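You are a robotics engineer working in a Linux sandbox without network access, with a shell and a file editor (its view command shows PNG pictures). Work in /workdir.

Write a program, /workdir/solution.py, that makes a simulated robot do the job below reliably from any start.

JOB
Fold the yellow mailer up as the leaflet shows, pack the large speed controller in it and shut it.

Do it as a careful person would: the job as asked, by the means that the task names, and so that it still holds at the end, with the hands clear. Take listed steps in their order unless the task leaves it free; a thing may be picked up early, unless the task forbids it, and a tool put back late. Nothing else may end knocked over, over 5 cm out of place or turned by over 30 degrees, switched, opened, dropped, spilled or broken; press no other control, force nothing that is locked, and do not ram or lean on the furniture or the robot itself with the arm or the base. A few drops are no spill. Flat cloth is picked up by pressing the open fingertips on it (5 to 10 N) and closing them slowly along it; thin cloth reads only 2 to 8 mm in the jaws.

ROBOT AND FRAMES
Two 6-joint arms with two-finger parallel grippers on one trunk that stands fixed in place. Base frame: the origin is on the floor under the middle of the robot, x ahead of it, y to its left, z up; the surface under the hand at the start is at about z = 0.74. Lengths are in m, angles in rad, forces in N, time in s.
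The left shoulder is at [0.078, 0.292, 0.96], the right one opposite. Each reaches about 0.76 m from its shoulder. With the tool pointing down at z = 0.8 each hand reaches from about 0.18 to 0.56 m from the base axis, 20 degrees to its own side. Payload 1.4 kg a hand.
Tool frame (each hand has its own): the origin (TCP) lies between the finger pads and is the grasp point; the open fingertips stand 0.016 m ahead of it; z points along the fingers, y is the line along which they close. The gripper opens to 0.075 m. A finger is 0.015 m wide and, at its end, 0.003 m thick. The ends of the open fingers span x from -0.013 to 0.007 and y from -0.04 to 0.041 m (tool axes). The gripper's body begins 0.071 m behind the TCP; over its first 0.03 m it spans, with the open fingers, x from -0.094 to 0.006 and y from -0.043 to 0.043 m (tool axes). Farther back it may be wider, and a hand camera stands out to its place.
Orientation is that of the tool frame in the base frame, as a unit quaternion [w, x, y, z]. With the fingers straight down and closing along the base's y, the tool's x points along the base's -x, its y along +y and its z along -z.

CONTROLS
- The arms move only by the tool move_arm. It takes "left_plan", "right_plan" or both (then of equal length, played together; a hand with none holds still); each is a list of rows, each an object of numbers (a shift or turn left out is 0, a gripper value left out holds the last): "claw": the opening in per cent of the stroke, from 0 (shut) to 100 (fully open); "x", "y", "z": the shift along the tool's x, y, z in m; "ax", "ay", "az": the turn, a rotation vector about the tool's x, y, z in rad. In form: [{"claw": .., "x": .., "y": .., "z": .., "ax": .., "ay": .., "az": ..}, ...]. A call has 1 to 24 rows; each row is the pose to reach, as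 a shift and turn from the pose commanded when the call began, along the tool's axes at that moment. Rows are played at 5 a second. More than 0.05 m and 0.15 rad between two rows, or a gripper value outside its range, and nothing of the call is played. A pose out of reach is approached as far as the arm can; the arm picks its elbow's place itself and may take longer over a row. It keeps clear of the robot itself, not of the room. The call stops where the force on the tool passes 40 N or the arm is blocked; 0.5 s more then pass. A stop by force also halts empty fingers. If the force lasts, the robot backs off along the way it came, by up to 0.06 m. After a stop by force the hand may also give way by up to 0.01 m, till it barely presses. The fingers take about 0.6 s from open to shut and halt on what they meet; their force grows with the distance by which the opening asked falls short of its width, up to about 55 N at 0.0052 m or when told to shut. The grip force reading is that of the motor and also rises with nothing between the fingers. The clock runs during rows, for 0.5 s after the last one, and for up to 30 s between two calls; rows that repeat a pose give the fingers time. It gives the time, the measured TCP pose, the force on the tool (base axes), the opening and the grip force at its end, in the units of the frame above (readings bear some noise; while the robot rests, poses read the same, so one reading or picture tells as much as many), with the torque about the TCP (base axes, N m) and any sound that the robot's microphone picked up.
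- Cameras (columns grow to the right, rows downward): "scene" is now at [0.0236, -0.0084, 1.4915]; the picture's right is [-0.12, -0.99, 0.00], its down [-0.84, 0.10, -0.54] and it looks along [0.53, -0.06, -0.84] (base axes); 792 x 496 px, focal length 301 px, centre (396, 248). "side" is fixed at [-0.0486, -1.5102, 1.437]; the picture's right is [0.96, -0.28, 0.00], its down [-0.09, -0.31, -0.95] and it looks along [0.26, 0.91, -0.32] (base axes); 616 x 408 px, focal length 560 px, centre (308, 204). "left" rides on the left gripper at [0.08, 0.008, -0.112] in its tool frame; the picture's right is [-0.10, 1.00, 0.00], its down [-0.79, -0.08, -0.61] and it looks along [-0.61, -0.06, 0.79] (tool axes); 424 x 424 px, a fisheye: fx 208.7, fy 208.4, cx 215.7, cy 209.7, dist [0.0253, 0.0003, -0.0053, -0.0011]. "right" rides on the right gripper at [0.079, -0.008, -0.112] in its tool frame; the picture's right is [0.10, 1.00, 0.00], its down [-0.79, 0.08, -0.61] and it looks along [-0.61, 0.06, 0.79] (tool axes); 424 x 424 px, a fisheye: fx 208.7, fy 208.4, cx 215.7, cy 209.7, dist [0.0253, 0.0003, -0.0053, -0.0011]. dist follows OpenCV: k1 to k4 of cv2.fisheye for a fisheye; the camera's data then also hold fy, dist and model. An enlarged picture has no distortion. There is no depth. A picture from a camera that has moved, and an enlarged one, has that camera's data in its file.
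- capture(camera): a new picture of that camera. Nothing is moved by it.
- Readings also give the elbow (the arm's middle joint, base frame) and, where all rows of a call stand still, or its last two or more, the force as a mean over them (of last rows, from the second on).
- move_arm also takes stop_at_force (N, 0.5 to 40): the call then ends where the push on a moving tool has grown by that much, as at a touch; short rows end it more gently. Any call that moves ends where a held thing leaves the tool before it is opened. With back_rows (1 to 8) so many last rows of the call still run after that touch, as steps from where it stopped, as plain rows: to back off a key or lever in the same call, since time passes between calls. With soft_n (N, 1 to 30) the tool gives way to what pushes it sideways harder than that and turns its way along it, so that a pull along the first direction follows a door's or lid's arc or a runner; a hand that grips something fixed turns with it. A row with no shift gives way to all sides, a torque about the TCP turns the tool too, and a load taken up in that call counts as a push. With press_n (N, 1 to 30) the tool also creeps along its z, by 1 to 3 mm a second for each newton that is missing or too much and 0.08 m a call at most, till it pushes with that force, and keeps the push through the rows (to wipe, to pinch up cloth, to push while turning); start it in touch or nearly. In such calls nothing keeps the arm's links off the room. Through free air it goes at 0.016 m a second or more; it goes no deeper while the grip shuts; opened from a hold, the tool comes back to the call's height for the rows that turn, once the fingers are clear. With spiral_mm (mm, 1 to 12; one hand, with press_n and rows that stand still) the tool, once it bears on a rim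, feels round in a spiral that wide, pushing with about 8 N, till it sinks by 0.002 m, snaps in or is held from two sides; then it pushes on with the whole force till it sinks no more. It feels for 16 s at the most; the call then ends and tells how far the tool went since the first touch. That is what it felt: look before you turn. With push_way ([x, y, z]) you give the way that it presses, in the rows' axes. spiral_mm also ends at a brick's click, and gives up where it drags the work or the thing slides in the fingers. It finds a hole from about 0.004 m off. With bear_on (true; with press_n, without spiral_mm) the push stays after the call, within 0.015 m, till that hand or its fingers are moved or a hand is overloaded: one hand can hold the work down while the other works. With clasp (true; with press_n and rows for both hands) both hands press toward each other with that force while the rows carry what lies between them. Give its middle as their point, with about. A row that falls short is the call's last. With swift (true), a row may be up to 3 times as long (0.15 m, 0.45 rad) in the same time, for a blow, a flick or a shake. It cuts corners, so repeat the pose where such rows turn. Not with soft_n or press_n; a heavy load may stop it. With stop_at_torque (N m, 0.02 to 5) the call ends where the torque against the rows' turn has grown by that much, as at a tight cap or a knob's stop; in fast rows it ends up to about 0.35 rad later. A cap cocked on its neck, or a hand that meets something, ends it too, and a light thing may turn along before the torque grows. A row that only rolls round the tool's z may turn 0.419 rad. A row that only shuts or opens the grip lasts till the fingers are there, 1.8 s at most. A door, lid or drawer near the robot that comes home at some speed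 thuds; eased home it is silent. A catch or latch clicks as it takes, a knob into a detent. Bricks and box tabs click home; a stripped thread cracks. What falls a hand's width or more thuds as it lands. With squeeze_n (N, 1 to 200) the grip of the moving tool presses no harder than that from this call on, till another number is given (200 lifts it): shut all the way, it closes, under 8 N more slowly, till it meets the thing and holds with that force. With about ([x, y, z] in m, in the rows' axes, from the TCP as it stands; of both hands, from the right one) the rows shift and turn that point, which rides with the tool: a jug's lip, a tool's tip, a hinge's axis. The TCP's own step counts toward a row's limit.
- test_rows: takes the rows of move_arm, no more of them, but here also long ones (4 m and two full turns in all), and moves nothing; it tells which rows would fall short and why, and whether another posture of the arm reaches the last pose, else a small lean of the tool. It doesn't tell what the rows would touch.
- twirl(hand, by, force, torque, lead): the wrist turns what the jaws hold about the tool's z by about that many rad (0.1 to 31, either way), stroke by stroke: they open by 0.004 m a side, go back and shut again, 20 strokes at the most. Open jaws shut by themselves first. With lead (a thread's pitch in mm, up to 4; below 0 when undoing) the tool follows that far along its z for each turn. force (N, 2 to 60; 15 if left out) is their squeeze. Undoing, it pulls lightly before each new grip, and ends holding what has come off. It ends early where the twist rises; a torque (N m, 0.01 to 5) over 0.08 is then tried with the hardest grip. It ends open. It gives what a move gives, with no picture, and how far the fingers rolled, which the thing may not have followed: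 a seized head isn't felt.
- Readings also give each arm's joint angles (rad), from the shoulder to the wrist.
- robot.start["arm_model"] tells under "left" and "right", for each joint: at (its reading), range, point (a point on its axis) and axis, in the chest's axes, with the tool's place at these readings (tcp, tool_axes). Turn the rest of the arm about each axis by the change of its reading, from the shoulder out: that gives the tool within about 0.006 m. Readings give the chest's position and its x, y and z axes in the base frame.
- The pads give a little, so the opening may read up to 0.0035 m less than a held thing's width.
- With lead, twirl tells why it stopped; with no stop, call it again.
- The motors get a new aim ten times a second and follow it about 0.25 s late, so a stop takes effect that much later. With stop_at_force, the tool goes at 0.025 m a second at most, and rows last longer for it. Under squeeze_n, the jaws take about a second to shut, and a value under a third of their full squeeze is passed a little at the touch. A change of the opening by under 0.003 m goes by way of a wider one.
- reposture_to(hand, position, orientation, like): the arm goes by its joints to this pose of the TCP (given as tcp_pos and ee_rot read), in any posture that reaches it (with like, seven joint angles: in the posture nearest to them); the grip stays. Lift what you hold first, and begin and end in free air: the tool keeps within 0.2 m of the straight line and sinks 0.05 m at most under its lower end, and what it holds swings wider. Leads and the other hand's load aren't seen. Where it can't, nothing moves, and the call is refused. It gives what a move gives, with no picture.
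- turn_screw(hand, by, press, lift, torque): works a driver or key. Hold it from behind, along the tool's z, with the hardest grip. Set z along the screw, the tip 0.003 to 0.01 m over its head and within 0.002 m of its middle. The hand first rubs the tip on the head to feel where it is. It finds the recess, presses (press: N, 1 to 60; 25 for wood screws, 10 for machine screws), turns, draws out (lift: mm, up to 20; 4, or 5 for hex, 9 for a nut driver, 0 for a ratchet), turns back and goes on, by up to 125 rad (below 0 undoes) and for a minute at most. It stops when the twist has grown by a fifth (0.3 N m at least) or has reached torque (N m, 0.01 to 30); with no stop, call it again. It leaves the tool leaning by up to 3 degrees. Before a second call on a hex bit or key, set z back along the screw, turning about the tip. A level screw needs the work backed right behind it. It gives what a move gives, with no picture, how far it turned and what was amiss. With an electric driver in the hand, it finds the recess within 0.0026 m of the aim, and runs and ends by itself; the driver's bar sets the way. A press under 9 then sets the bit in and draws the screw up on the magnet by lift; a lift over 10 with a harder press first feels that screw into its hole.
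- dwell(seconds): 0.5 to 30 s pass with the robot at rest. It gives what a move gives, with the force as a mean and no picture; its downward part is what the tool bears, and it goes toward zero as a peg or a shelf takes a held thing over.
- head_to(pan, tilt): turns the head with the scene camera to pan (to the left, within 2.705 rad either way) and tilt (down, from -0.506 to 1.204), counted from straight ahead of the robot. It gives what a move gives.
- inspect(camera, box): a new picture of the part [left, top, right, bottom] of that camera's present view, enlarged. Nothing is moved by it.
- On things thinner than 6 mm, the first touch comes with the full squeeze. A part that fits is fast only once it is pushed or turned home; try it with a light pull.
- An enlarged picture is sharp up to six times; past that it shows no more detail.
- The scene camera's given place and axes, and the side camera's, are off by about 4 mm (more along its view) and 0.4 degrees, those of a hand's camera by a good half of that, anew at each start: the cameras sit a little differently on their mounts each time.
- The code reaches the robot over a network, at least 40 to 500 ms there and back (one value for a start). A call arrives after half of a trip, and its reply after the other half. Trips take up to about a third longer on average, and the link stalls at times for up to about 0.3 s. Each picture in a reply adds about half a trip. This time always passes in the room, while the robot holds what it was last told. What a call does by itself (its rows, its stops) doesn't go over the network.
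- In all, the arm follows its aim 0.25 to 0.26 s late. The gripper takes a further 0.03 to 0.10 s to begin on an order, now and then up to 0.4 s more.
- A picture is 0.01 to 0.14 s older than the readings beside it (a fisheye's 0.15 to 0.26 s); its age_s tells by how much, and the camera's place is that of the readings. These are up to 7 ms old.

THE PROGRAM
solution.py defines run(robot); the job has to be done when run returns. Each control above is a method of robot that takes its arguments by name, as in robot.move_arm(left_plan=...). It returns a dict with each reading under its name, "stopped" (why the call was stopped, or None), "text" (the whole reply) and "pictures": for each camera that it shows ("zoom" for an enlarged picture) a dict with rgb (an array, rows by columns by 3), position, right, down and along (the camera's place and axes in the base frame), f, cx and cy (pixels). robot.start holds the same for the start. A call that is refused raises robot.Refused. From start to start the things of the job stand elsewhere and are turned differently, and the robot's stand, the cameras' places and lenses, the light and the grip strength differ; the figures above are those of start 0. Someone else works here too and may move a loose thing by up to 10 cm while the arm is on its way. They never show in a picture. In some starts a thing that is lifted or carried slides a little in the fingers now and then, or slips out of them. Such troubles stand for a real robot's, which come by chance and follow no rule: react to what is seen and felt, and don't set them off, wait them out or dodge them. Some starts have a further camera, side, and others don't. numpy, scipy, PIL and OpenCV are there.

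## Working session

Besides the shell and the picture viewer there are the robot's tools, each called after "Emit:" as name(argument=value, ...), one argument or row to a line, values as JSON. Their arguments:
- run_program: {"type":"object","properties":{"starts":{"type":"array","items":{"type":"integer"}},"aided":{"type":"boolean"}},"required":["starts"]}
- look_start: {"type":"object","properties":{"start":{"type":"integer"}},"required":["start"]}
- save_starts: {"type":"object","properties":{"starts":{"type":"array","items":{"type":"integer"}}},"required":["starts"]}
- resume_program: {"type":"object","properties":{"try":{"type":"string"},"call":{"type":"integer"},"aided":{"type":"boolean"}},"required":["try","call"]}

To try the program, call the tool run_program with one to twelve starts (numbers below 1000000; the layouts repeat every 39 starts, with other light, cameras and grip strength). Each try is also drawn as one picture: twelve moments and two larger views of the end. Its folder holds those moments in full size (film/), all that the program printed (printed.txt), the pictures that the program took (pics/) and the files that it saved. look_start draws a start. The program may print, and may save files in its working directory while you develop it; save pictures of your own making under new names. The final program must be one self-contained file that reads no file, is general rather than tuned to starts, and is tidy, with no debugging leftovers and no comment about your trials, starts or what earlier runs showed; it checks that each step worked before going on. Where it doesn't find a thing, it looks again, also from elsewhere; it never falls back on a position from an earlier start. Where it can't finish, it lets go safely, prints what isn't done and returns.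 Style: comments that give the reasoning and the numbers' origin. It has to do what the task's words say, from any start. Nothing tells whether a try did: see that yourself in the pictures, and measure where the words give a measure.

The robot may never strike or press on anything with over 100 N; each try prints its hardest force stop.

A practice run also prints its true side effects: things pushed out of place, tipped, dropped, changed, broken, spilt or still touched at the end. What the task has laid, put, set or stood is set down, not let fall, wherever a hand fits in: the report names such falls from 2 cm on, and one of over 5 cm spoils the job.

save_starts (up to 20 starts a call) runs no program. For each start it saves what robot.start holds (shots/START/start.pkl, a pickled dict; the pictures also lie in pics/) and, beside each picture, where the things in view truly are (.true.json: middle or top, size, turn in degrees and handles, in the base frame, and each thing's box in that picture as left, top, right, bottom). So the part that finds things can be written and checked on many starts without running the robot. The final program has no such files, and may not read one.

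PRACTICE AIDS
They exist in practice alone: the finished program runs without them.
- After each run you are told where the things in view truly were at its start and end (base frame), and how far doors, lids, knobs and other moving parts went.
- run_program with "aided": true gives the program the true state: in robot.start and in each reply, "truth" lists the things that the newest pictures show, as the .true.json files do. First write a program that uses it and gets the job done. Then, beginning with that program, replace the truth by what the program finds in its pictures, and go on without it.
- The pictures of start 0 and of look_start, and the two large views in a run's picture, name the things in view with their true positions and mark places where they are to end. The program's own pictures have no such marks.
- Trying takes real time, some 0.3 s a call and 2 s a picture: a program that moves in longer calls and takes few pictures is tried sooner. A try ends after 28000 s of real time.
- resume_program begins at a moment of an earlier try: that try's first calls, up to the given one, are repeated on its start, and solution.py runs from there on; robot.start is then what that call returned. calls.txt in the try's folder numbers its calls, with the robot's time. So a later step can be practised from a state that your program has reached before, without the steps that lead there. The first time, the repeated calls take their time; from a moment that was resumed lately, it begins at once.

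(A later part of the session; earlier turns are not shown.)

```bash
cd /workdir && sed -n 1,330p src/50_steps.py
```

```text
# ---------------------------------------------------------------- folding
#
# Lengths are in mm in the mailer's frame, with x toward the side of the hand that works.
# A crease yields at about 0.2 N m per 100 mm and springs back to about 0.6 of the angle it was
# bent to, so a fold that is to stay at 90 degrees is bent to 150.  The arms give way sideways
# by some 6 mm per newton, so each path names the force that its crease should take.

def polar(hinge, out, radius, angle, off=0):
    """A point of a panel that lay flat toward out and is folded up by angle; off lies outside."""
    return hinge + turn(np.cross(out, Z), angle) @ (radius * out - off * Z)


def inward(out, angle):
    """The way that folds such a panel further."""
    return turn(np.cross(out, Z), angle) @ Z


def back_hinge(angle):
    """Where along its crease the back wall is pushed at this angle."""
    return np.array([np.interp(angle, (90, 125), (48, 25)), 51.5, 1.5])


def back_axes(angle):
    """How the hand that pushes it leans, to keep clear of the lid and within reach."""
    return hand(270, np.interp(angle, (100, 135), (45, 20)), np.interp(angle, (20, 70), (-20, 0)))


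def on_lid(lid, radius, off=0):
    """A point of the lid in front of the backstop, with the lid so many degrees from upright."""
    return polar((-15, 51.5, 54.4), Y, radius, 90 + lid, off)


def tilted(toward_robot, outward):
    """A hand that closes along y, turned about the lid's crease."""
    return turn(X, toward_robot) @ hand(360, outward)


class Folder(Mover):
    """The steps of the leaflet."""

    def pry(self, h, hinge, out, length, bearing, rest=0, top=28, squeeze=15):
        """Raise a panel that no finger fits under.

        One finger stands on the card behind the crease, the other squeezes the panel's cut
        edge, and the hand tips over the first to carry that edge up.
        """
        reach, rise = length * np.cos(np.radians(rest)), length * np.sin(np.radians(rest))
        behind = min(70 - reach - 0.1 * rise, 50)   # leaves the outer finger 5 mm beyond the edge

        def goal(lean, width, gap, force):
            return self.at(h, polar(hinge - behind * out + 4.5 * Z, out, width / 2, lean),
                           turn(np.cross(out, Z), lean) @ hand(bearing), gap, -force * Z)

        def squeezing(lean):
            across = rise + 1.5 + behind * np.sin(np.radians(lean))
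            width = behind * np.cos(np.radians(lean)) + np.sqrt(max(length**2 - across**2, 0))
            return goal(lean, width, 7.5, 22)
        self.press(22, goal(-3, STROKE, STROKE, 0), above=30 + rise, within=1.5)
        self.options = {"squeeze_n": squeeze}
        with suppress(Failed):      # a steep panel snaps upright, and the jolt may stop the hand
            self.move(20, squeezing(-3))
            self.wait(0.5)
            self.move(25, [squeezing(lean) for lean in np.linspace(0, top, 4)[1:]])
        self.move(60, [goal(top, gap, gap, force) for gap, force in
                       zip(np.linspace(self.arms[h].width, STROKE, 4)[1:], (22, 22, 16))])
        self.options = {"squeeze_n": 200}
        self.lift(h, by=15)
        self.move(80, goal(12, STROKE, STROKE, 0).but((42 + 1.2 * rise) * Z))
        self.park(h)

    def loosen(self, h):
        """Pry up the end of a side wall, so that a finger can get under it later."""
        name = h + " inner"

        def step():
            self.folds[name] = 6
            # Beside the tab: on the side that suits the reach, and keeps the camera off the deck.
            self.pry(h, (140, 25 if self.place.x < 0.345 else -25, 0), X, 53.7, 270)
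        self.ensure(f"loosen the {h} wall", lambda: self.folds[name] > 3.5, step, self.see)

    def loosen_back(self):
        """The same for the back wall, by its ear, since the lid hangs on its own edge."""
        def step():
            self.folds["back"] = 5
            self.pry("left", (96, 51.5, 0), Y, 49, 355, top=26)
        self.ensure("loosen the back wall", lambda: self.folds["back"] > 3.5, step, self.see, 6)

    def crease(self, h, hinge, out, R, aim, downward):
        """Press a wall down toward the floor till it is bent to aim, and let it rise.

        A push that is more downward than square to the wall keeps the mailer from sliding, but
        the finger slips on a wall that slopes the way in which the wrist gives.
        """
        def goal(angle, force):
            return self.at(h, polar(hinge, out, 42, angle, 4), R, self.arms[h].gap,
                           force * unit(inward(out, angle) - downward * Z), finger=out)
        for more, force in ((0, 10), (5, 14), (8, 17), (10, 20), (12, 23), (14, 26)):
            self.move(40, goal(aim + more, force))
            along, up = (self.tips(h, finger=out) - hinge) @ np.column_stack([out, Z])
            radius = np.hypot(up, along)
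            if np.degrees(np.arctan2(up, along) + 4 / radius) > aim or radius < 22:
                break
        self.move(60, goal(aim + more, 0.8 * force))
        self.wait(4)        # the crease goes on setting for a few seconds
        self.move(50, [goal(angle, part * force)
                       for angle, part in ((148, 0.5), (138, 0.15), (120, 0), (105, 0))])

    def see_wall(self, end, steepest=96):
        """Measure the front or back wall; creasing it bends its ears outward."""
        ears = [{f"{h} {end} ear": angle for h in HANDS} for angle in range(-51, 1, 3)]
        self.see(angles(end, 0, steepest), ears if self.folds[end] > 70 else [])

    def raise_front(self, station):
        def pry():
            rest = max(self.folds["front"], 0)
            self.folds["front"] += 15
            self.pry("left", (55, -51.5, 0), -Y, 52.9, 360, rest, 30, 15 if rest < 8 else 11)

        def fold():
            def goal(p, push=(0, 0, 0)):
                return self.at("left", p, R, 45, push, finger=-Y)
            hinge, R, rest = np.array([42, -51.5, 1.5]), hand(360, 30, -5), self.folds["front"]
            self.ready()
            self.press(22, self.at("right", (50, 22, 6), hand(360, 35, -5)))
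            self.swing(goal((42, -98, 90)))
            self.move(80, goal((42, -98, min(36, 0.6 * rest))))
            self.work(40, [goal(polar(hinge, -Y, 42, angle, 3),
                                8 * (angle - rest) / (135 - rest) * inward(-Y, angle + 12))
                           for angle in (90, 105, 120, 135)])
            self.crease("left", hinge, -Y, R, aims.pop(0), 0.1)
            self.folds.update({"front": 88, "left front ear": -16, "right front ear": -16})
            self.move(60, goal((42, -75, 45)))
            self.lift(*HANDS, by=70)
            self.ready()

        def look():
            self.see_wall("front", 75)
            if not self.place.near(station, 25, 8):     # a jolt has shoved it
                self.shift(station)
        aims = [144, 147, 150]
        # From 45 degrees on, a fingertip pushes the wall up instead of jamming on its edge.
        self.ensure("pry up the front wall", lambda: self.folds["front"] > 45, pry, look, 11)
        self.ensure("fold the front wall", lambda: len(aims) < 3 and self.folds["front"] > 82,
                    fold, lambda: self.see_wall("front"))

    def behind_back(self, angle, radius=163, moment=200, slide=0):
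        """The left fingers under the back wall and the lid, which rise as one."""
        way = inward(Y, angle) + slide * inward(Y, angle + 90)
        return self.at("left", polar(back_hinge(angle), Y, radius, angle, 5), back_axes(angle),
                       push=moment / radius * way)

    def lift_back(self):
        """Swing the back wall up by the lid, whose length keeps the force small.

        It stays half way, which makes the mailer shorter and leaves room over its front wall.
        """
        def step():
            self.press(16, self.at("right", (30, 5, 6), hand(360, 28, -14)), above=65)
            # In under the tuck flap from its side, behind the wing.
            self.swing(self.at("left", (95, 217, 60), R))
            self.move(60, self.at("left", (85, 217, 9), R), free=True)
            self.settle("left")
            self.move(30, [self.at("left", p, R) for p in ((66, 217, 9), (50, 214, 22))])
            self.folds["back"] = 46
            self.move(70, [self.behind_back(angle) for angle in range(15, 91, 15)])
            self.move(100, [self.behind_back(angle, moment=0) for angle in (75, 60, 45, 38)]
                      + [self.beside(self.behind_back(38), 110 * X)])
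            self.lift("right", by=70)
            self.ready()
        R = back_axes(0)
        self.ensure("lift the back wall", lambda: self.folds["back"] > 30, step,
                    lambda: self.see_wall("back"))

    def fold_back(self):
        def step():
            # The lid will sweep over the floor, so the right hand holds its side wall instead.
            self.press(25, self.at("right", (174, 0, 6.5), hand(360, 38), 67))
            start = goal(min(self.folds["back"] - 8, 60), moment=0)
            self.swing(self.beside(start, 110 * X))
            self.move(100, start, free=True)
            # The finger slides down the lid onto the wall, or the lid's crease would give.
            self.move(60, [goal(60, 163, 100), goal(75), goal(90, 158, 250, 0.5)]
                      + [goal(angle, radius, 300, 1) for angle, radius in
                         ((105, 135), (120, 110), (130, 85), (135, 62), (138, 44))])
            self.crease("left", back_hinge(140), Y, back_axes(140), aims.pop(0), 1)
            self.folds.update({"back": 87, "left back ear": -12, "right back ear": -12})
            self.move(70, [self.at("left", (40, 62, 47), hand(270, 35, 3)),
                           self.at("left", (70, 85, 60), hand(270, 45, 3)),
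                           self.at("left", (170, 85, 100), hand(270, 45))])
            self.lift("right")
            self.ready()
        goal = self.behind_back
        aims = [140, 142, 144, 145]     # any further, and the lid bears on the front wall
        # Under the lid's weight the wall will sag by another 5 degrees.
        self.ensure("fold the back wall", lambda: self.folds["back"] > (84.5 if aims else 81),
                    step, lambda: self.see_wall("back"), len(aims))

    def straighten_ear(self, h):
        """Push a back ear forward from behind its wall, where poke_ear cannot get round it."""
        def goal(angle, force=0):
            along, outside = (turn(Z, -angle) @ axis for axis in (X, Y))
            return self.at(h, (80, 52, 22) + 41 * along + 8 * outside, hand(270, 52, -15),
                           push=-force * outside)
        first = goal(self.folds[h + " back ear"] - 25)
        self.swing(self.beside(first, (60, 0, 15)))
        self.move(80, first, free=True)
        self.folds[h + " back ear"] = 10
        self.move(60, [goal(0, 1), goal(18, 1.5), goal(36, 1.5)])
        self.move(80, [goal(5), self.beside(goal(5), (60, 0, 15))])
        self.ready(h)

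    def poke_ear(self, h, end):
        """Turn an ear in with the shut fingers, low down so that its wall is not pushed over."""
        def axes(angle):
            # These leans keep the hand clear of the lid and the walls all the way round.
            if end == "back":
                knots = (-30, 0, 50, 100)
                table = (386, 388, 388, 365), (50, 48, 42, 34), (-30, -26, -24, -20)
            else:
                knots, table = (0, 50, 100), ((370, 372, 365), (44, 45, 42), (-20, -16, 0))
            return hand(*(np.interp(angle, knots, row) for row in table))

        def goal(angle):
            along, outside = (turn(Z, -sign * angle) @ axis for axis in (X, sign * Y))
            height = np.interp(angle, (-30, 0, 50, 90, 140), (15, 13, 18, 20, 15))
            push = (-outside * np.interp(angle, (60, 110), (1.7, 1.3))
                    - Z * np.interp(angle, (60, 120), (0, 1.2)))
            return self.at(h, (80, sign * 52, height) + 36 * along + 7 * outside, axes(angle),
                           push=push * np.interp(angle - rest, (-15, 10), (0, 1)))
        sign, top = (1, 162) if end == "back" else (-1, 146)
        rest = self.folds[f"{h} {end} ear"]
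        start = min(-20, rest - 15)
        # Farther out the hand keeps higher, or its camera would meet the motor on the mat.
        self.swing(self.beside(goal(0), (37, 0, 48)).but(R=goal(start).R))
        self.move(80, [self.beside(goal(start), x * X) for x in (25, 3)], free=True)
        self.folds[f"{h} {end} ear"] = 84
        self.move(45, [goal(angle) for angle in np.linspace(start + 12, top, 11)])
        self.wait(2)
        self.move(70, [self.beside(goal(angle), 0 * X) for angle in np.linspace(top - 15, 75, 4)]
                  + [self.beside(goal(70), (50, 0, 20))])

    def fold_ears(self, h):
        def still_out():
            return [end for end in ("back", "front") if self.folds[f"{h} {end} ear"] < 72]

        def step():
            self.press(14, self.at(OTHER[h], (39, 5, 6), hand(360, 30, -14)), above=65)
            for end in still_out():
                if self.folds[end] < 76:
                    self.square_wall(h, end)
                if end == "back" and self.folds[h + " back ear"] < 5:
                    self.straighten_ear(h)
                self.poke_ear(h, end)
            self.lift(OTHER[h], by=70)
            self.ready()

        def look():
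            self.see(angles(h + " back ear", -30, 120), angles(h + " front ear", -30, 120))
        self.ensure(f"turn in the {h} ears", lambda: not still_out(), step, look, 5)

    def square_wall(self, h, end, x=62):
        """Push the back or front wall upright, till its ears stand on the floor.

        On a wall that leans out by 7 degrees, they stick up too far to roll a side wall over.
        """
        def goal(angle, off, force=0):
            if end == "back":       # by the wing, which is in the way of the wall itself
                return self.at(h, polar((94, 51.5, 1.5), Y, 101 + off, angle, off), hand(360, 45))
            return self.at(h, polar((x, -51.5, 1.5), -Y, 38, angle, off), hand(360, 40, -22),
                           push=force * Y)
        start = goal(self.folds[end], 28)
        self.swing(self.beside(start, (70, 0, 30)))
        self.move(80, start, free=True)
        self.move(40, goal(98 if end == "back" else 94, 4, 2))     # the lid's crease gives, too
        self.wait(2)
        self.move(100, [goal(85, 25), self.beside(goal(85, 25), (70, 0, 30))])
        self.folds[end] = 86

    def raise_side(self, h):
        """Slip a fingertip under the loosened side wall and swing it up; it stays half way."""
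        def goal(p, push=(0, 0, 0)):
            return self.at(h, p, hand(270, 45, -19), 45, push, finger=X)
        hinge = (83.3, -27, 1.5)
        self.swing(goal((207, -27, 40)))
        for z in (5.5, 4, 2.5):     # the wall's edge is 6 mm up; at 3 mm the finger is on the table
            self.move(60, goal((207, -27, z)))
            self.settle(h, within=7 - z)
            self.move(30, [goal((190, -27, z)), goal((178, -27, 10))])
            if self.tips(h, finger=X)[0] < 189:     # it has passed the edge, at 193 mm
                break
        else:
            raise Failed("the finger does not get under it")
        self.move(60, [goal(polar(hinge, X, 95, angle, 3), 2 * inward(X, angle))
                       for angle in (15, 30, 45, 60, 75, 85)])
        self.move(80, [goal(polar(hinge, X, 100, 60, 3)), goal(polar(hinge, X, 140, 45, 3))])

    def roll_goal(self, h, angle):
        """The inner finger on the inner wall, when that has turned by angle from flat.

        The ears stop the outer wall at 90 degrees; from there on the two creases of the wall's
        top bend, and the outer finger closes in to keep the outer wall upright.
        """
        if angle <= 90:
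            p = polar((83.3, -19, 1.5), X, 87, angle, 2)
        else:
            crease = polar((83.3, -19, 54.5), X, 6.8, 45 + angle / 2)
            p = polar(crease, X, 27, angle, np.interp(angle, (180, 270), (3, 1.5)))
        lean = np.interp(angle, (40, 90), (20, 12))
        to_outer = (np.interp(angle, (180, 215), (102, 85)) - p[0]) / np.cos(np.radians(lean))
        gap = np.interp(angle, (40, 90), (0, 55)) if angle <= 90 else min(55, to_outer)
        push = inward(X, min(angle, 170)) * np.interp(angle, (40, 90, 115, 180, 215),
                                                      (0, 1, 4, 7, 6))
        if angle > 170:
            push[0] = -np.interp(angle, (170, 225), (1.4, 3))
        return self.at(h, p, hand(270, lean, -20), gap, push, finger=-X)

    def latch(self, h):
        """Lever the inner wall toward the outer till its tab clicks into the floor's slot."""
        def goal(z, gap, down=0, lean=-2):
            # The outer finger's face stays on the top of the wall, 38 mm above the tips.
            x = 85 + 38 * np.tan(np.radians(max(-2 - lean, 0)))
            return self.at(h, (x, -19, z), hand(270, lean, -20), gap, -down * Z, finger=X)
        self.move(30, [goal(24, 36, 2, 4), goal(16, 36, 1)])
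        self.move(15, [goal(16, gap) for gap in (31, 26, 22, 18, 14)] + [goal(15, 14, 3)])
        # A tighter pinch would clamp the wall's top, which must turn for the tab to sink.
        # Leaning inward, the inner fingertip takes the tab slowly outward and drags it down.
        for lean in (-9, -12, -14, -16, -18):
            self.move(12, goal(15, 14, 5, lean))
```

```bash
cd /workdir && sed -n 330,630p src/50_steps.py; cat src/60_run.py
```

```text
            self.move(12, goal(15, 14, 5, lean))
            if "click" in self.heard:
                break
        # A wall that has not latched springs open, and would cling between half-open fingers.
        gap, aside = (30, 0) if "click" in self.heard else (STROKE, 8)
        self.arms[h].goal = self.at(h, self.tips(h), hand(270, lean + 3, -20), 15)
        free = self.at(h, self.tips(h) + (aside - 4) * X, hand(270, -2, -20), gap)
        self.move(40, free)
        self.move(60, self.beside(free, 75 * Z))
        self.move(120, self.beside(free, (130, -20, 95)))

    def fold_side(self, h):
        def folds(outer, top, inner):
            return {h + " outer": outer, h + " top": top, h + " inner": inner}

        def step():
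            # With its camera toward the robot, the holding hand is narrow toward the other.
            holder = self.at(OTHER[h], (36, -16, 5.5), hand(270, 12, -18))
            self.swing(self.beside(holder, (120, -10, 90)))
            self.press(20, holder, above=70)
            for end in ("back", "front"):
                if self.folds[end] < 85.5:
                    self.square_wall(h, end)
            if self.folds[h + " outer"] < 25:
                self.raise_side(h)
            if self.folds[h + " top"] + self.folds[h + " inner"] < 60:
                start = self.roll_goal(h, 28)
                self.move(80, [self.beside(start, (40, 0, 10)), start])
                self.work(40, [self.roll_goal(h, angle) for angle in range(45, 211, 15)])
            else:
                # A wall that was rolled and sprang back only needs standing up again.
                path = [self.at(h, (x, -19, z), hand(270, 32, -20), gap, finger=X) for x, z, gap in
                        ((150, 80, 75), (135, 25, 75), (105, 35, 75), (85, 42, 75), (85, 42, 50))]
                self.swing(path[0])
                self.work(40, path[1:] + [self.roll_goal(h, angle) for angle in (195, 210)])
            self.lift(OTHER[h], by=80)
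            self.move(120, self.beside(holder, (130, -10, 100)))
            self.folds.update(folds(89.5, 83, 96))
            self.latch(h)
            self.ready()
            look()
            if self.folds[h + " outer"] > 80:
                # A push on the wall's top drives the tab right down into its slot.
                self.press(15, self.at(h, (78, -12, 58), hand(360, 5, -12)), above=30, within=1.5)
                self.lift(h, by=30)
                self.ready(h)

        def look():
            self.see([folds(89.5, 86, 93)] + [
                folds(outer, *rest) for outer in range(0, 69, 4)
                for rest in ((0, 6), (20, 20), (40, 35), (54, 45), (45, 65))])

        def is_locked():
            # Unless its tab holds it, the outer wall sooner or later springs back to 50 degrees.
            return "click" in self.heard and self.folds[h + " outer"] > 80
        self.heard = []
        self.ensure(f"lock the {h} wall", is_locked, step, look, 4)

    def fold_wing(self, h):
        """Sweep a wing round with one finger while the other passes behind the lid; then pinch."""
        def axes(angle):
            return (turn(Z, np.interp(angle, (0, 90), (6, 0)))
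                    @ hand(np.interp(angle, (45, 120), (350, 360)), 60))

        def sweep(angle):
            along, outside = (turn(Z, -angle) @ axis for axis in (X, Y))
            return self.at(h, (72.2, 54, 92) + 33 * along + 5 * outside, axes(angle),
                           np.interp(angle, (0, 90, 135), (38, 49, 38)),
                           -outside * np.interp(angle, (-15, 15, 90), (0, 4, 4.5)), finger=-Y)

        def pinch(gap, force=0, x=50):
            return self.at(h, (x, 57, 92), axes(135), gap, -force * X, finger=Y)

        def step():
            holder = self.at(OTHER[h], (40, -8, 6), hand(360, 22, -16))
            self.swing(self.beside(holder, (80, -40, 80)))
            self.press(22, holder, above=55)
            self.swing(self.beside(sweep(-30), 35 * X))
            self.move(80, self.beside(sweep(-30), 4 * X), free=True)
            self.folds[name] = 93
            self.work(40, [sweep(angle) for angle in range(-15, 136, 15)], 0.5)
            self.move(20, [pinch(28, 2.5), pinch(22, 1.5), pinch(16, 1), pinch(next(gaps))])
            self.wait(2)
            self.move(40, [pinch(30), pinch(45), pinch(55), pinch(55, x=110)])
            self.lift(OTHER[h], by=70)
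            self.ready()
        name, gaps = h + " wing", iter((11, 9, 7))
        self.ensure(f"fold the {name}", lambda: self.folds[name] > 85, step,
                    lambda: self.see(angles(name, -15, 120)))

    def pack(self):
        def is_inside():
            x, y, _ = self.place.to_own(self.controller.origin)
            return abs(x) < 35 and -8 < y < 45      # which leaves wings and flap their way down

        def step():
            if self.controller.near(self.place, 90, 180):
                self.swing(self.at("right", (0, -70, 100), hand(270, 0, -30), 60))
            else:
                self.clear_controller([], [self.place])
            # At this lean the hand fits between the front wall and the upright lid.
            R = hand(270, 0, -self.pick_controller([30]))
            # Low over the table, over the side wall in front of the wing, and in.
            way = [(150, -15, 30), (145, -38, 84), (0, -38, 84)]
            if not self.controller.near(self.place, 90, 180):
                self.move(90, [self.at("right", p, R) for p in way + [(0, -4, 72)]])
            self.settle("right")
            self.set_controller_down(self.at("right", (0, -4, 13), R))
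            self.move(120, [self.at("right", (x, -70, 100), R, 60) for x in (0, 150)])
            self.ready("right")

        def look():
            self.see()
            self.find_controller()
        self.find_controller()
        self.ensure("pack the speed controller", is_inside, step, look, 4)

    def way_behind(self):
        """Round the box's left corner, with the wrist kept away from what stands behind it."""
        return [self.at("left", (178, 75, 65), hand(270, 50, -12)),
                self.at("left", (28, 78, 25), hand(270, 50, -4))]

    def plant_backstop(self):
        """Stand the left fingers on the table behind the box, which is too light to stay put."""
        stop, (far, near) = self.at("left", (8, 61, 5), hand(270, 50, 1)), self.way_behind()
        self.swing(far)
        self.move(100, [near, stop.but(6 * Z)], free=True)
        self.settle("left")
        self.move(15, [stop.but(push=-force * Z) for force in (0, 6, 12)])

    def clear_backstop(self):
        self.lift("left", by=8)
        self.move(100, self.way_behind()[::-1])
        self.ready()

    def fold_flap(self):
        """Take the tuck flap between the fingers and turn it forward about its crease.

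        It is bent no further than the tuck needs, since its spring is what holds the lid shut.
        """
        def goal(angle, gap, effort=0, radius=7):
            crease = (-15, np.interp(angle, (25, 80), (58, 68)), 154)
            return self.at("right", polar(crease, Y, radius, 90 + angle), tilted(angle, 38), gap,
                           1.5 * effort * (Y - Z))

        def step():
            self.plant_backstop()
            self.swing(self.beside(goal(8, 50), (100, 0, 40)))
            self.move(80, [self.beside(goal(8, 50), (20, 0, 30)), goal(8, 50)], free=True)
            self.move(60, [goal(8, gap) for gap in (40, 30, 22, 15, 10, 6)])
            self.folds["flap"] = 45
            top = max([70] + [a for a in range(74, 87, 4) if self.reach(goal(a, 0)) is not None])
            self.move(70, [goal(25, 4.5, 0.5)] + [goal(angle, 4.5, 1) for angle in (40, 55, top)])
            self.wait(2)
            self.move(70, [goal(55, 6, 0.5), goal(44, 12)])
            self.grip("right", 25)
            self.move(70, goal(44, 25, radius=75))
            self.move(120, self.beside(goal(44, 25, radius=75), (130, -30, 0)))
            self.clear_backstop()
        self.ensure("fold the tuck flap", lambda: self.folds["flap"] > 33, step,
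                    lambda: self.see(angles("lid", -12, 45), angles("flap", 0, 70)))

    def straddle(self, lid, flap, gap=48, inward_force=0, closing_force=0, off=0):
        """The lower finger on the flap; at last, the upper one laps 12 mm over the lid's edge.

        The flap's angle depends on how near to the lid's hinge it is pushed.  A fingertip would
        slip down a steep flap, so at first the finger lies nearly level, across the flap's edge.
        """
        tilt = np.interp(lid + flap, (82, 100, 117, 135, 176), (76, 42, 12, 21, 62))
        edge = polar(on_lid(lid, 99.6), Y, 47.5, 90 + lid + flap)
        p = polar(edge, Y, -17.5, 90 + max(lid + flap, tilt + 8),
                  off + np.interp(lid + flap, (85, 120), (4.5, 3)))
        to_hinge = unit(on_lid(0, 0) - p)
        return self.at("right", p, tilted(tilt, 24), gap,
                       inward_force * to_hinge + closing_force * np.cross(to_hinge, X), finger=-Y)

    def felt_lid(self):
        """The lid's angle, from where the upper finger lies on it."""
        _, y, z = self.tips("right", finger=Y) - on_lid(0, 0)
        return np.degrees(np.arctan2(-y, z - 2))

    def on_top(self, lid, radius=72, gap=50, tilt=0, down=0):
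        """The rear finger on the lid, the other in front of the box."""
        return self.at("right", on_lid(lid, radius, 3), tilted(tilt, 24), gap, -down * Z, finger=Y)

    def tuck(self):
        """Draw the lid down by its flap, and steer the flap's edge inside the front wall."""
        def steer(lid, flap, gap, force, closing=1.4):
            """Go on, and give by how many mm the flap is short of its bend."""
            goal = self.straddle(lid, flap, gap, force, closing)
            self.folds.update(lid=0.6 * lid, flap=0.6 * flap)   # what stays if the tuck fails
            self.move(30, goal.but(goal.R @ lead))
            lag = (goal.p - self.arms["right"].pose()[0]) / MM
            if np.linalg.norm(lag) > 28:        # 20 mm are made up once the upper finger draws
                raise Failed("the lid does not come down")
            lead[:] += 0.6 * lag @ goal.R       # card differs in stiffness
            from_hinge = (self.tips("right", finger=-Y) - on_lid(0, 0))[1:]
            return np.hypot(*from_hinge) - np.hypot(*from_hinge + (lag @ self.place.R)[1:])

        def slide_back(mm):
            self.place = Place(*self.place.to_base(mm * Y)[:2], self.place.yaw)
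        rest, bent = self.folds["back"] + self.folds["lid"] - 90, self.folds["flap"]
        # The box will slide till it meets the backstop, whose fingertips are then at y = 59.4.
        lead, slack = np.zeros(3), self.tips("left")[1] - 59.4
        slide_back(min(slack, 0))
        self.swing(self.beside(self.straddle(rest, bent, off=25), (130, 0, 0)))
        self.move(100, [self.straddle(rest, bent, off=off) for off in (25, 10)], free=True)
        self.settle("right", within=2)
        self.move(30, [self.straddle(rest, bent), self.straddle(rest + 2, bent + 10, 48, 1, 0.5)])
        # From 45 degrees on, the upper finger keeps the lid from rising.
        for lid, flap, gap, force in ((7, 72, 48, 2), (12, 86, 48, 2.8), (22, 94, 48, 3.2),
                                      (36, 98, 39, 3.2), (46, 104, 31, 3.2), (53, 108, 29, 3.2)):
            if lid > 45:
                slide_back(max(slack, 0) / 2)
            if flap > bent + 12:
                short = steer(max(lid, min(1.4 * rest + 7, 53)), flap, gap, force)
        # The flap's edge passes the wall's top with the lid at 64 degrees, and is inside it if
        # bent by over 104; a millimetre at the finger makes two degrees.
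        for _ in range(3):
            if short > 0.8:
                short = steer(53, 108, 29, 3.2)
        for closing in (2.2, 3, 4, 5):      # the wings rub on the side walls
            if self.felt_lid() < 70:
                steer(73, 106, 29, 3.2, closing)
        # Tipping the hand upright takes the lower finger off the flap and out of the way.
        self.move(30, [self.on_top(self.felt_lid(), *stage)
                       for stage in ((80, 27, 45, 2), (77, 33, 20, 2), (72, 50, 0, 3))])

    def seen_lid(self):
        """The lid's angle from upright, if that is over 60 degrees.

        From above, a lid that is ajar hides the gap; so a hand's camera looks across the top.
        """
        self.swing(self.at("left", (135, -15, 45), hand(360, 40), STROKE))
        picture = self.hand_picture("left")
        self.ready("left")

        def card_share(points):
            pixels = picture.project(self.place.to_base(points))
            return is_yellow(picture.sample(pixels[None])).mean()

        def far_edge(lid):
            return [on_lid(lid, radius, 1.5) + 87 * X for radius in range(70, 96, 5)]
        # The hand hides an open lid, but its near wing fills a quarter or more of this patch
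        # between the fingers.  Else the lid's far edge is where the card ends.
        if card_share(list(product([-70], range(-20, 36, 5), range(85, 101, 5)))) > 0.15:
            return None
        return next((lid for lid in range(90, 60, -1) if card_share(far_edge(lid)) < 0.5), None)

    def shut(self):
        def step():
            self.plant_backstop()
            if self.folds["lid"] < 68:
                self.tuck()
            else:               # its flap is in, but it has risen again
                self.swing(self.beside(self.on_top(70), 40 * Z))
            self.move(30, self.on_top(92, 68, 70, -8, 10))
            self.wait(20)       # so long does the lid's crease go on setting
            self.lift("right", by=40)
            self.move(120, self.beside(self.arms["right"].goal, (130, -30, 10)))
            # The tuck draws the front wall out a little: push it home, opposite the backstop.
            self.square_wall("right", "front", x=-8)
            self.clear_backstop()

        def look():
            lid = self.seen_lid()
            if lid:
                self.folds.update(lid=lid, flap=178 - lid)
                self.see()
                self.folds["lid"] = lid
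            else:
                self.folds.update(lid=min(self.folds["lid"], 45), flap=min(self.folds["flap"], 60))
                self.see([{"lid": lid, "flap": flap}
                          for lid in range(-6, 59, 4) for flap in range(30, 100, 8)])
        self.ensure("shut the lid", lambda: self.folds["lid"] > 85, step, look, 4)

    def do_job(self):
        self.survey()
        back, front, rest = self.stations()
        self.lay_out(back, [front, rest])
        self.loosen_back()
        for h in HANDS:
            self.loosen(h)
        self.lift_back()
        self.shift(front)
        self.raise_front(front)
        self.shift(back)
        self.fold_back()
        self.shift(rest)
        for fold in (self.fold_ears, self.fold_side, self.fold_wing):
            self.find_controller()
            self.clear_controller([], [self.place])
            for h in ("right", "left"):
                fold(h)
        self.pack()
        self.fold_flap()
        self.shut()
        self.park()


def run(robot):
    folder = Folder(robot)
    try:
        folder.do_job()
        print("The mailer is folded, the speed controller is in it and the lid is shut.")
    except (Failed, robot.Refused) as error:
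        print(f"The mailer is not packed and shut: {error}.")
        with suppress(Failed, robot.Refused):
            folder.back_off()
```

View /workdir/view/ends.png

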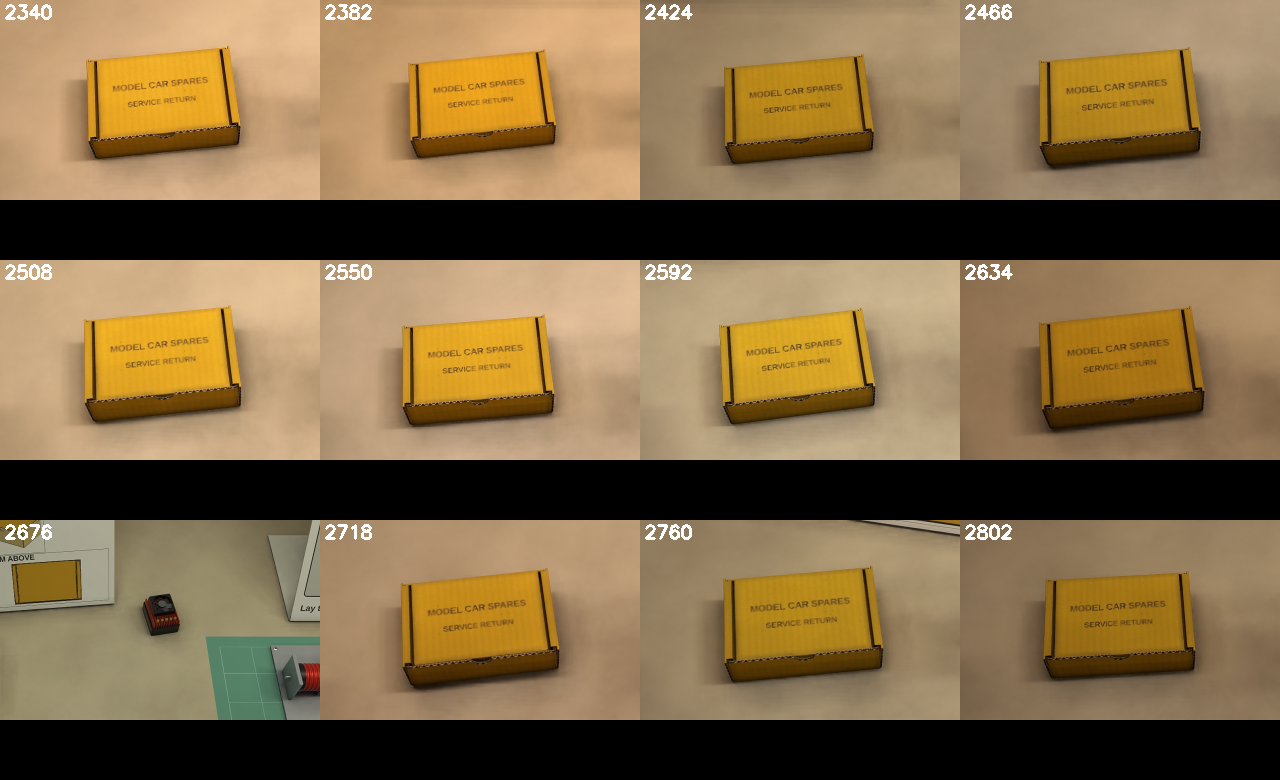

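```bash
cd /workdir && cat src/10_core.py
```

```text
"""Fold the yellow roll-end mailer, pack the speed controller in it and shut it."""
import re
from contextlib import suppress
from functools import cache
from itertools import product

import cv2
import numpy as np
from scipy.ndimage import gaussian_filter1d
from scipy.optimize import least_squares
from scipy.spatial.transform import Rotation

MM = 1e-3
TABLE = 0.74            # height of the table top, from the robot's description
HANDS = ("left", "right")
OTHER = {"left": "right", "right": "left"}
SIDE = {"left": -1, "right": 1}
STROKE = 75.0           # mm between the fully open fingers
X, Y, Z = np.eye(3)


class Failed(Exception):
    """A step that could not be done; the text says which."""


# ---------------------------------------------------------------- geometry

def unit(v):
    v = np.asarray(v, float)
    return v / (np.linalg.norm(v, axis=-1, keepdims=True) + 1e-12)


def skew(a):
    return np.array([[0, -a[2], a[1]], [a[2], 0, -a[0]], [-a[1], a[0], 0]])


def rot(vector):
    """Rotation matrix of a rotation vector."""
    return cv2.Rodrigues(np.asarray(vector, float))[0]


def rotvec(matrix):
    return Rotation.from_matrix(matrix).as_rotvec()


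def turn(axis, degrees):
    return rot(np.asarray(axis) * np.radians(degrees))


def wrap(degrees):
    return (degrees + 180) % 360 - 180


# ---------------------------------------------------------------- one arm

JOINTS = [0, 1, 3, 4, 5, 6]             # the third of the seven readings is a dummy
TIP = np.array([0, 0, 16 * MM])         # the fingertips' end in the tool frame
# Joint servo stiffness (N m/rad): the wrist is much softer than the rest.
STIFFNESS = np.array([80., 80, 80, 10, 10, 10])
# How far (rad) a joint trails its command through friction, going up and going down, and
# how much more per N m that it bears.  Typical readings; each arm refines them from its own.
TRAIL = np.array([[6.5, 6, 2, 17, 19, 13], [6.5, 10, 9, 16, 18, 14]]) * MM
TRAIL_PER_LOAD = np.array([0, 2.3, 2.3, 0, 0, 0]) * MM
WRIST_LAG = np.array([0, 0, 0, 0.4, 0.4, 0.4])  # rows by which a joint lags behind the others
# Typical difference between a joint and its motor's reading: sag per N m of weight,
# wind-up per rad of trail, and play (rad).  Calibration adds what differs from these.
SAG = np.array([0, 1, 1, 15, 15, 15]) * MM
WIND_UP = -np.array([0.1, 0.08, 0.05, 0.15, 0.15, 0.15])
PLAY = -np.array([2.3, 0, 0, 1, 1.5, 2.5]) * MM
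PLAY_TRAIL = np.array([2.5, 2.5, 2.5, 5, 5, 5]) * MM
MIN_ELBOW = 0.55        # the elbow is straight at 0.24 rad, and the arm erratic near there


def winding(trail):
    """The trail that counts for wind-up: in the wrist, only a fifth of what exceeds friction."""
    return trail - np.repeat([0, 0.8], 3) * (trail - np.clip(trail, -0.03, 0.03))


class Arm:
    """Kinematics of one arm and a learnt correction from its readings to its true pose.

    Poses are those of the fingertips' end.  "Joints" without more said are free of
    wind-up and play: what the motors would read if they pushed neither way.
    """

    def __init__(self, start, name):
        self.name = name
        model = start["arm_model"][name]
        axes, origin = np.array(start["chest axes"]).T, np.array(start["chest position"])
        self.q0 = np.array(model["at"])[JOINTS]
        self.limits = np.array(model["range"])[JOINTS] + [0.07, -0.07]  # room for the lead
        self.limits[2, 0] = MIN_ELBOW
        self.points = np.array(model["point"])[JOINTS] @ axes.T + origin
        self.axes = unit(np.array(model["axis"])[JOINTS] @ axes.T)
        self.R0 = rot(rotvec(axes @ np.array(model["tool_axes"]).T))
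        self.p0 = axes @ np.array(model["tcp"]) + origin + self.R0 @ TIP
        camera = Picture(start["pictures"][name])
        self.mount = self.R0.T @ (camera.p - self.p0), self.R0.T @ camera.R
        self.reading = self.q0.copy()
        self.command = self.q0.copy()
        self.stopped = False        # since a stop, the command is known only roughly
        self.trail = TRAIL.copy()
        self.gap = STROKE
        self.width = start[name + "_width"] / MM
        self.force = np.zeros(3)
        self.sightings = []
        self.errors = np.zeros(self.error_terms(self.q0, np.zeros(6))[2].shape[1])
        self.goal = Goal(name, *self.pose(), self.gap)

    def chain(self, q):
        """Nominal tip pose, Jacobian and joint places at the joint angles q."""
        R, t = np.eye(3), np.zeros(3)
        axes, points = np.empty((6, 3)), np.empty((6, 3))
        for i in range(6):
            axes[i], points[i] = R @ self.axes[i], R @ self.points[i] + t
            R = R @ rot(self.axes[i] * (q[i] - self.q0[i]))
            t = points[i] - R @ self.points[i]
        p = R @ self.p0 + t
        return p, R @ self.R0, np.vstack([np.cross(axes, p - points).T, axes.T]), points

    @staticmethod
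    def weight(p, R, J, at):
        """The torque (N m) of the arm's weight on each joint, from what chain gives."""
        masses = ((1.5, (at[1] + at[2]) / 2), (1.0, (at[2] + at[3]) / 2), (0.45, at[4]),
                  (0.4, at[5]), (0.7, p + R @ [-0.044, 0, -0.105]))     # kg, rough guesses
        weight = np.zeros(6)
        for link, (mass, place) in enumerate(masses, start=2):
            moments = np.cross(place - at[:link], -9.81 * mass * Z)
            weight[:link] += np.sum(moments * J[3:, :link].T, axis=1)
        return weight

    def lead(self, q, way, push):
        """How far the command must lie from q to overcome friction this way and to push."""
        p, R, J, at = self.chain(q)
        load = J[:3].T @ push / STIFFNESS
        # The robot counts as blocked when some 0.14 m or 0.45 rad off its command.
        load /= max(1, np.linalg.norm(J[:3] @ load) / 0.105, np.linalg.norm(J[3:] @ load) / 0.33)
        borne = np.abs(load * STIFFNESS - self.weight(p, R, J, at))
        return load + way * (np.where(way > 0, *self.trail) + TRAIL_PER_LOAD * borne)

    def error_terms(self, q, trail):
        """The expected pose at readings q, and how each unknown error would shift it.

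        Columns are scaled to the size that each error may have: the camera's mount (six
        columns, which move the camera alone), the joints' zeros, the arm's foot, the two
        long links, and the joints' sag, wind-up and play.
        """
        p, R, J, at = self.chain(q)
        weight = self.weight(p, R, J, at)
        play, trail = np.tanh(trail / PLAY_TRAIL), winding(trail)
        shift = J @ (SAG * weight + WIND_UP * trail + PLAY * play)
        nil = np.zeros((3, 3))
        terms = np.hstack([
            np.block([[R * 2.2 * MM, skew(R @ self.mount[0]) @ R * 0.004], [nil, R * 0.004]]),
            J * [0.015, 0.015, 0.015, 0.04, 0.04, 0.04],
            np.block([[np.eye(3) * 0.01, -skew(p - at[0]) * 0.01], [nil, np.eye(3) * 0.01]]),
            np.vstack([np.diff(at[1:4], axis=0).T * 0.005, nil[:, :2]]),
            J * weight * SAG * 0.5, J * trail * 0.05, J * play * PLAY * 0.5])
        return p + shift[:3], rot(shift[3:]) @ R, terms, J

    def true_pose(self, q, trail=np.zeros(6)):
        p, R, terms, J = self.error_terms(q, trail)
        shift = terms[:, 6:] @ self.errors[6:]
        return p + shift[:3], rot(shift[3:]) @ R, J

    def pose(self):
        """Where the fingertips are now."""
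        return self.true_pose(self.reading, self.command - self.reading)[:2]

    def camera_pose(self):
        p, R, terms, _ = self.error_terms(self.reading, self.command - self.reading)
        shift = terms @ self.errors
        R = rot(shift[3:]) @ R
        return p + shift[:3] + R @ self.mount[0], R @ self.mount[1]

    def slack(self, trail):
        """By how much the joints differ from their readings at this trail."""
        return ((WIND_UP + 0.05 * self.errors[-12:-6]) * winding(trail)
                + PLAY * (1 + 0.5 * self.errors[-6:]) * np.tanh(trail / PLAY_TRAIL))

    def joints(self):
        return self.reading + self.slack(self.command - self.reading)

    def learn(self, camera_p, camera_R):
        """Refine the errors with one measured pose of the hand's camera (ridge regression)."""
        p, R, terms, _ = self.error_terms(self.reading, self.command - self.reading)
        seen_R = camera_R @ self.mount[1].T
        miss = np.r_[camera_p - seen_R @ self.mount[0] - p, rotvec(seen_R @ R.T)]
        scale = 1 / np.repeat([0.6 * MM, 0.003], 3)     # scatter that the model leaves
        self.sightings.append((terms * scale[:, None], miss * scale))
        A, b = (np.concatenate(part) for part in zip(*self.sightings))
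        self.errors = np.linalg.solve(A.T @ A + np.eye(A.shape[1]), A.T @ b)

    def solve(self, p, R, seed):
        """Joints that truly put the tips at (p, R), or None where there are none."""
        q = np.array(seed)
        for _ in range(30):
            now_p, now_R, J = self.true_pose(q)
            miss = np.r_[p - now_p, rotvec(R @ now_R.T)]
            step = np.linalg.solve(J.T @ J + 1e-6 * np.eye(6), J.T @ miss)
            q += step * min(1, 0.4 / (np.abs(step).max() + 1e-12))
            if np.abs(miss).max() < 5e-4:
                inside = np.all(q > self.limits[:, 0]) and np.all(q < self.limits[:, 1])
                return q if inside else None
            q[2] = max(q[2], 0.35)
        return None

    def solve_nearly(self, p, R, seed):
        """The same, but with the hand up to 8 degrees off R where a joint is at its limit."""
        def miss(q):
            now_p, now_R, _ = self.true_pose(q)
            return np.r_[(now_p - p) / MM, rotvec(now_R @ R.T) / np.radians(8)]
        fit = least_squares(miss, np.clip(seed, *self.limits.T), bounds=self.limits.T, xtol=1e-4)
        return fit.x if np.linalg.norm(fit.fun) < 1 else None

    def wedging(self, q, way):
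        """How much harder the tips bear down for each newton that holds them back on this way."""
        J = self.chain(q)[2][:3]
        give = J[2] / STIFFNESS @ J.T
        return give @ way / give[2]


class Goal:
    """A pose for a hand's fingertips, the gap (mm) between them and a force (N) to exert."""

    def __init__(self, hand, p, R, gap=0, push=(0, 0, 0)):
        self.hand, self.R, self.gap = hand, R, gap
        self.p, self.push = np.array(p, float), np.array(push, float)

    def but(self, shift=(0, 0, 0), **changes):
        """The same goal, shifted by so many mm and with these fields changed."""
        return Goal(**{**vars(self), "p": self.p + np.asarray(shift) * MM, **changes})

    def toward(self, other, part):
        return other.but(p=self.p + part * (other.p - self.p),
                         R=rot(part * rotvec(other.R @ self.R.T)) @ self.R,
                         push=self.push + part * (other.push - self.push))


# ---------------------------------------------------------------- both arms in motion

class Motion:
    """Plays paths of the fingertips, leading each joint by its friction."""

    def __init__(self, robot):
        self.robot = robot
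        self.arms = {name: Arm(robot.start, name) for name in HANDS}
        self.options = {}           # for the next call of move_arm
        self.heard = []
        self.carrying = False

    def reach(self, goal):
        arm = self.arms[goal.hand]
        return arm.solve(goal.p, goal.R, arm.joints())

    def must_reach(self, goal, seed=None):
        arm = self.arms[goal.hand]
        for solve in (arm.solve, arm.solve_nearly):
            joints = solve(goal.p, goal.R, arm.joints() if seed is None else seed)
            if joints is not None:
                return joints
        raise Failed(f"the {goal.hand} hand cannot reach {goal.p.round(3).tolist()}")

    def move(self, speed, *paths, free=False):
        """Take a hand along straight lines through a list of goals, at speed mm/s.

        The paths of two hands have equally many goals and keep step.
        """
        paths = [[path] if isinstance(path, Goal) else path for path in paths]
        arms = [self.arms[path[0].hand] for path in paths]
        tracks = [[(arm.joints(), arm.goal)] for arm in arms]
        for goals in zip(*paths):
            legs = [(track[-1][1], goal) for track, goal in zip(tracks, goals)]
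            # A turn counts as the way of a point 100 mm from the tips; rows last 0.2 s.
            rows = max(max(np.linalg.norm(b.p - a.p) / (0.2 * speed * MM),
                           np.linalg.norm(rotvec(b.R @ a.R.T)) / min(0.002 * speed, 0.12))
                       for a, b in legs)
            rows = max(1, int(np.ceil(rows - 0.1)))
            for track, (a, b) in zip(tracks, legs):
                for row in range(1, rows + 1):
                    between = a.toward(b, row / rows)
                    track.append((self.must_reach(between, track[-1][0]), between))
        self.follow({arm.name: track[1:] for arm, track in zip(arms, tracks)}, free)

    def swing(self, *goals):
        """Take hands through free air to their goals, joint by joint."""
        ways = [(goal, self.arms[goal.hand].joints(), self.must_reach(goal)) for goal in goals]
        rows = 3 + int(max(np.linalg.norm(end - now) for _, now, end in ways) / 0.16)
        parts = (1 - np.cos(np.pi * np.arange(1, rows + 1) / rows)) / 2
        # The fingers close only when they are well away from what they may have been round.
        self.follow({goal.hand: [(now + part * (end - now), goal if part > 0.5 else
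                                  goal.but(gap=max(goal.gap, self.arms[goal.hand].gap)))
                                 for part in parts] for goal, now, end in ways}, free=True)
        for goal in goals:
            arm = self.arms[goal.hand]
            if arm.stopped or np.linalg.norm(arm.pose()[0] - goal.p) > 15 * MM:
                self.restate_command(goal.hand)

    def grip(self, h, gap, **options):
        """Work the fingers alone."""
        arm = self.arms[h]
        arm.goal = arm.goal.but(gap=gap)
        self.play({h: [(arm.command, gap)]}, **options)

    def wait(self, seconds):
        reply = self.robot.dwell(seconds=seconds)
        self.read(reply)
        if reply["stopped"]:
            self.note_stop()
            raise Failed(reply["stopped"])

    def note_stop(self):
        """A stop resets the commands of both arms, also of one that only holds."""
        for arm in self.arms.values():
            arm.command, arm.stopped = arm.reading.copy(), True
            arm.goal = Goal(arm.name, *arm.pose(), arm.gap)

    def restate_command(self, h):
        """Rows count from the last command, which a stop resets: give it again outright."""
        arm = self.arms[h]
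        p, R = arm.chain(arm.command)[:2]
        try:
            self.read(self.robot.reposture_to(
                hand=h, position=(p - R @ TIP).tolist(),
                orientation=np.roll(Rotation.from_matrix(R).as_quat(), 1).tolist()))
            arm.stopped = False
        except self.robot.Refused:
            pass            # nothing has moved; the next swing tries again

    def settle(self, *hands, within=1.2):
        """Repeat the last goals till the tips are within so many mm of them."""
        for _ in range(3):
            arms = [self.arms[h] for h in hands]
            off = [a.goal for a in arms if np.linalg.norm(a.pose()[0] - a.goal.p) > within * MM]
            if off:
                self.move(60, *off, free=True)

    def follow(self, tracks, free):
        """Turn joint tracks into commands that allow for friction and force, and play them.

        Where a track ends in free air, what it misses by corrects the arm's idea of friction.
        """
        plans, last_ways = {}, {}
        for h, track in tracks.items():
            arm = self.arms[h]
            # A first row takes up the slack; the last step is eased out and then held.
            track = [(arm.joints(), arm.goal.but(gap=track[0][1].gap))] + track
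            track.insert(-1, (0.25 * track[-2][0] + 0.75 * track[-1][0], track[-1][1]))
            rates = np.gradient([q for q, _ in track], axis=0)
            ways = np.clip(rates / 0.0005, -1, 1)
            rates[[0, -1]] = 0
            plans[h] = []
            for (q, goal), way, rate in zip(track, ways, rates):
                lead = arm.lead(q, way, goal.push)
                plans[h].append((q + lead - arm.slack(lead) + WRIST_LAG * rate, goal.gap))
            plans[h].append(plans[h][-1])
            arm.goal, last_ways[h] = track[-1][1], ways[-1]
        count = len(next(iter(plans.values())))
        for part in np.array_split(np.arange(count), -(-count // 24)):
            self.play({h: [plan[i] for i in part] for h, plan in plans.items()})
        for h, way in last_ways.items() if free else ():
            short = np.clip((tracks[h][-1][0] - self.arms[h].joints()) * way, -0.008, 0.008)
            self.arms[h].trail += 0.4 * short * [way == 1, way == -1]

    def play(self, plans, **options):
        """One call of move_arm with rows given as (commanded joints, gap)."""
        calls = {}
        for h, plan in plans.items():
            arm = self.arms[h]
            stations = [(*arm.chain(q)[:2], gap) for q, gap in [(arm.command, arm.gap), *plan]]
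            p0, R0, _ = stations[0]
            calls[h + "_plan"] = rows = []
            for (last_p, last_R, last_gap), (p, R, gap) in zip(stations, stations[1:]):
                step = np.r_[R0.T @ (p - R @ TIP - p0) + TIP, rotvec(R0.T @ R)]
                rows.append(dict(zip(("x", "y", "z", "ax", "ay", "az"), map(float, step))))
                if gap != last_gap:
                    rows[-1]["claw"] = float(100 * gap / STROKE)
                # Swift rows may turn by over 0.15 rad, which a change of lead can need.
                if (np.linalg.norm(rotvec(last_R.T @ R)) > 0.145
                        or np.linalg.norm(p - last_p) > 0.045):
                    options["swift"] = True
        reply = self.robot.move_arm(**calls, **options, **self.options)
        for h, plan in plans.items():
            self.arms[h].command, self.arms[h].gap = plan[-1]
        self.options = {}
        self.read(reply)
        # Near a joint's limit the robot may lean the tool by 3 degrees, which does no harm.
        leant = re.search(r"short by 0\.0(0[0-3])? m and 0\.0([0-5]\d?)? rad", reply["text"])
        for h in plans if leant else ():
            self.arms[h].stopped = True
        if reply["stopped"] or "out of reach" in reply["text"] and not leant:
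            # Card that gives way between the fingers reads as a lost thing.
            if "held thing left" in str(reply["stopped"]) and not self.carrying:
                return self.play_on(plans, reply["stopped"])
            self.note_stop()
            raise Failed(reply["stopped"] or "a hand fell short")

    def play_on(self, plans, stop):
        """Play what a harmless stop has left of the plans."""
        row = re.search(r"row (\d+)", stop)
        rest = {h: plan[int(row.group(1)) - 1 if row else -1:] or plan[-1:]
                for h, plan in plans.items()}
        count = len(next(iter(rest.values())))
        goals = [arm.goal for arm in self.arms.values()]
        for h, arm in self.arms.items():
            rest.setdefault(h, [(arm.command, arm.gap)] * count)
        self.note_stop()
        for goal in goals:
            self.arms[goal.hand].goal = goal
        self.ramp({h: plan[0] for h, plan in rest.items()})
        self.play(rest)

    def ramp(self, rows):
        """Bring the commands to these (joints, gap) in a few steps, however far off they are."""
        plans = {}
        for h, (q, gap) in rows.items():
            arm = self.arms[h]
            plans[h] = [(arm.command + part * (q - arm.command), gap) for part in (0.2, 0.6, 1)]
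            arm.gap = -1        # a stop halts the fingers too, so they are told afresh
        self.play(plans)

    def read(self, reply):
        self.heard += re.findall(r"heard: (\w+)", reply["text"])
        for h, arm in self.arms.items():
            # The TCP's place is given ten times finer than the joint angles: use both.
            q = np.array(reply[h + "_joint angles"])[JOINTS]
            p, R, J, _ = arm.chain(q)
            miss = np.array(reply[h + "_tcp_pos"]) + R @ TIP - p
            arm.reading = q + J[:3].T @ np.linalg.solve(J[:3] @ J[:3].T + 0.01 * np.eye(3), miss)
            arm.width = reply[h + "_width"] / MM
            arm.force = np.array(reply[h + "_contact_force"])
```

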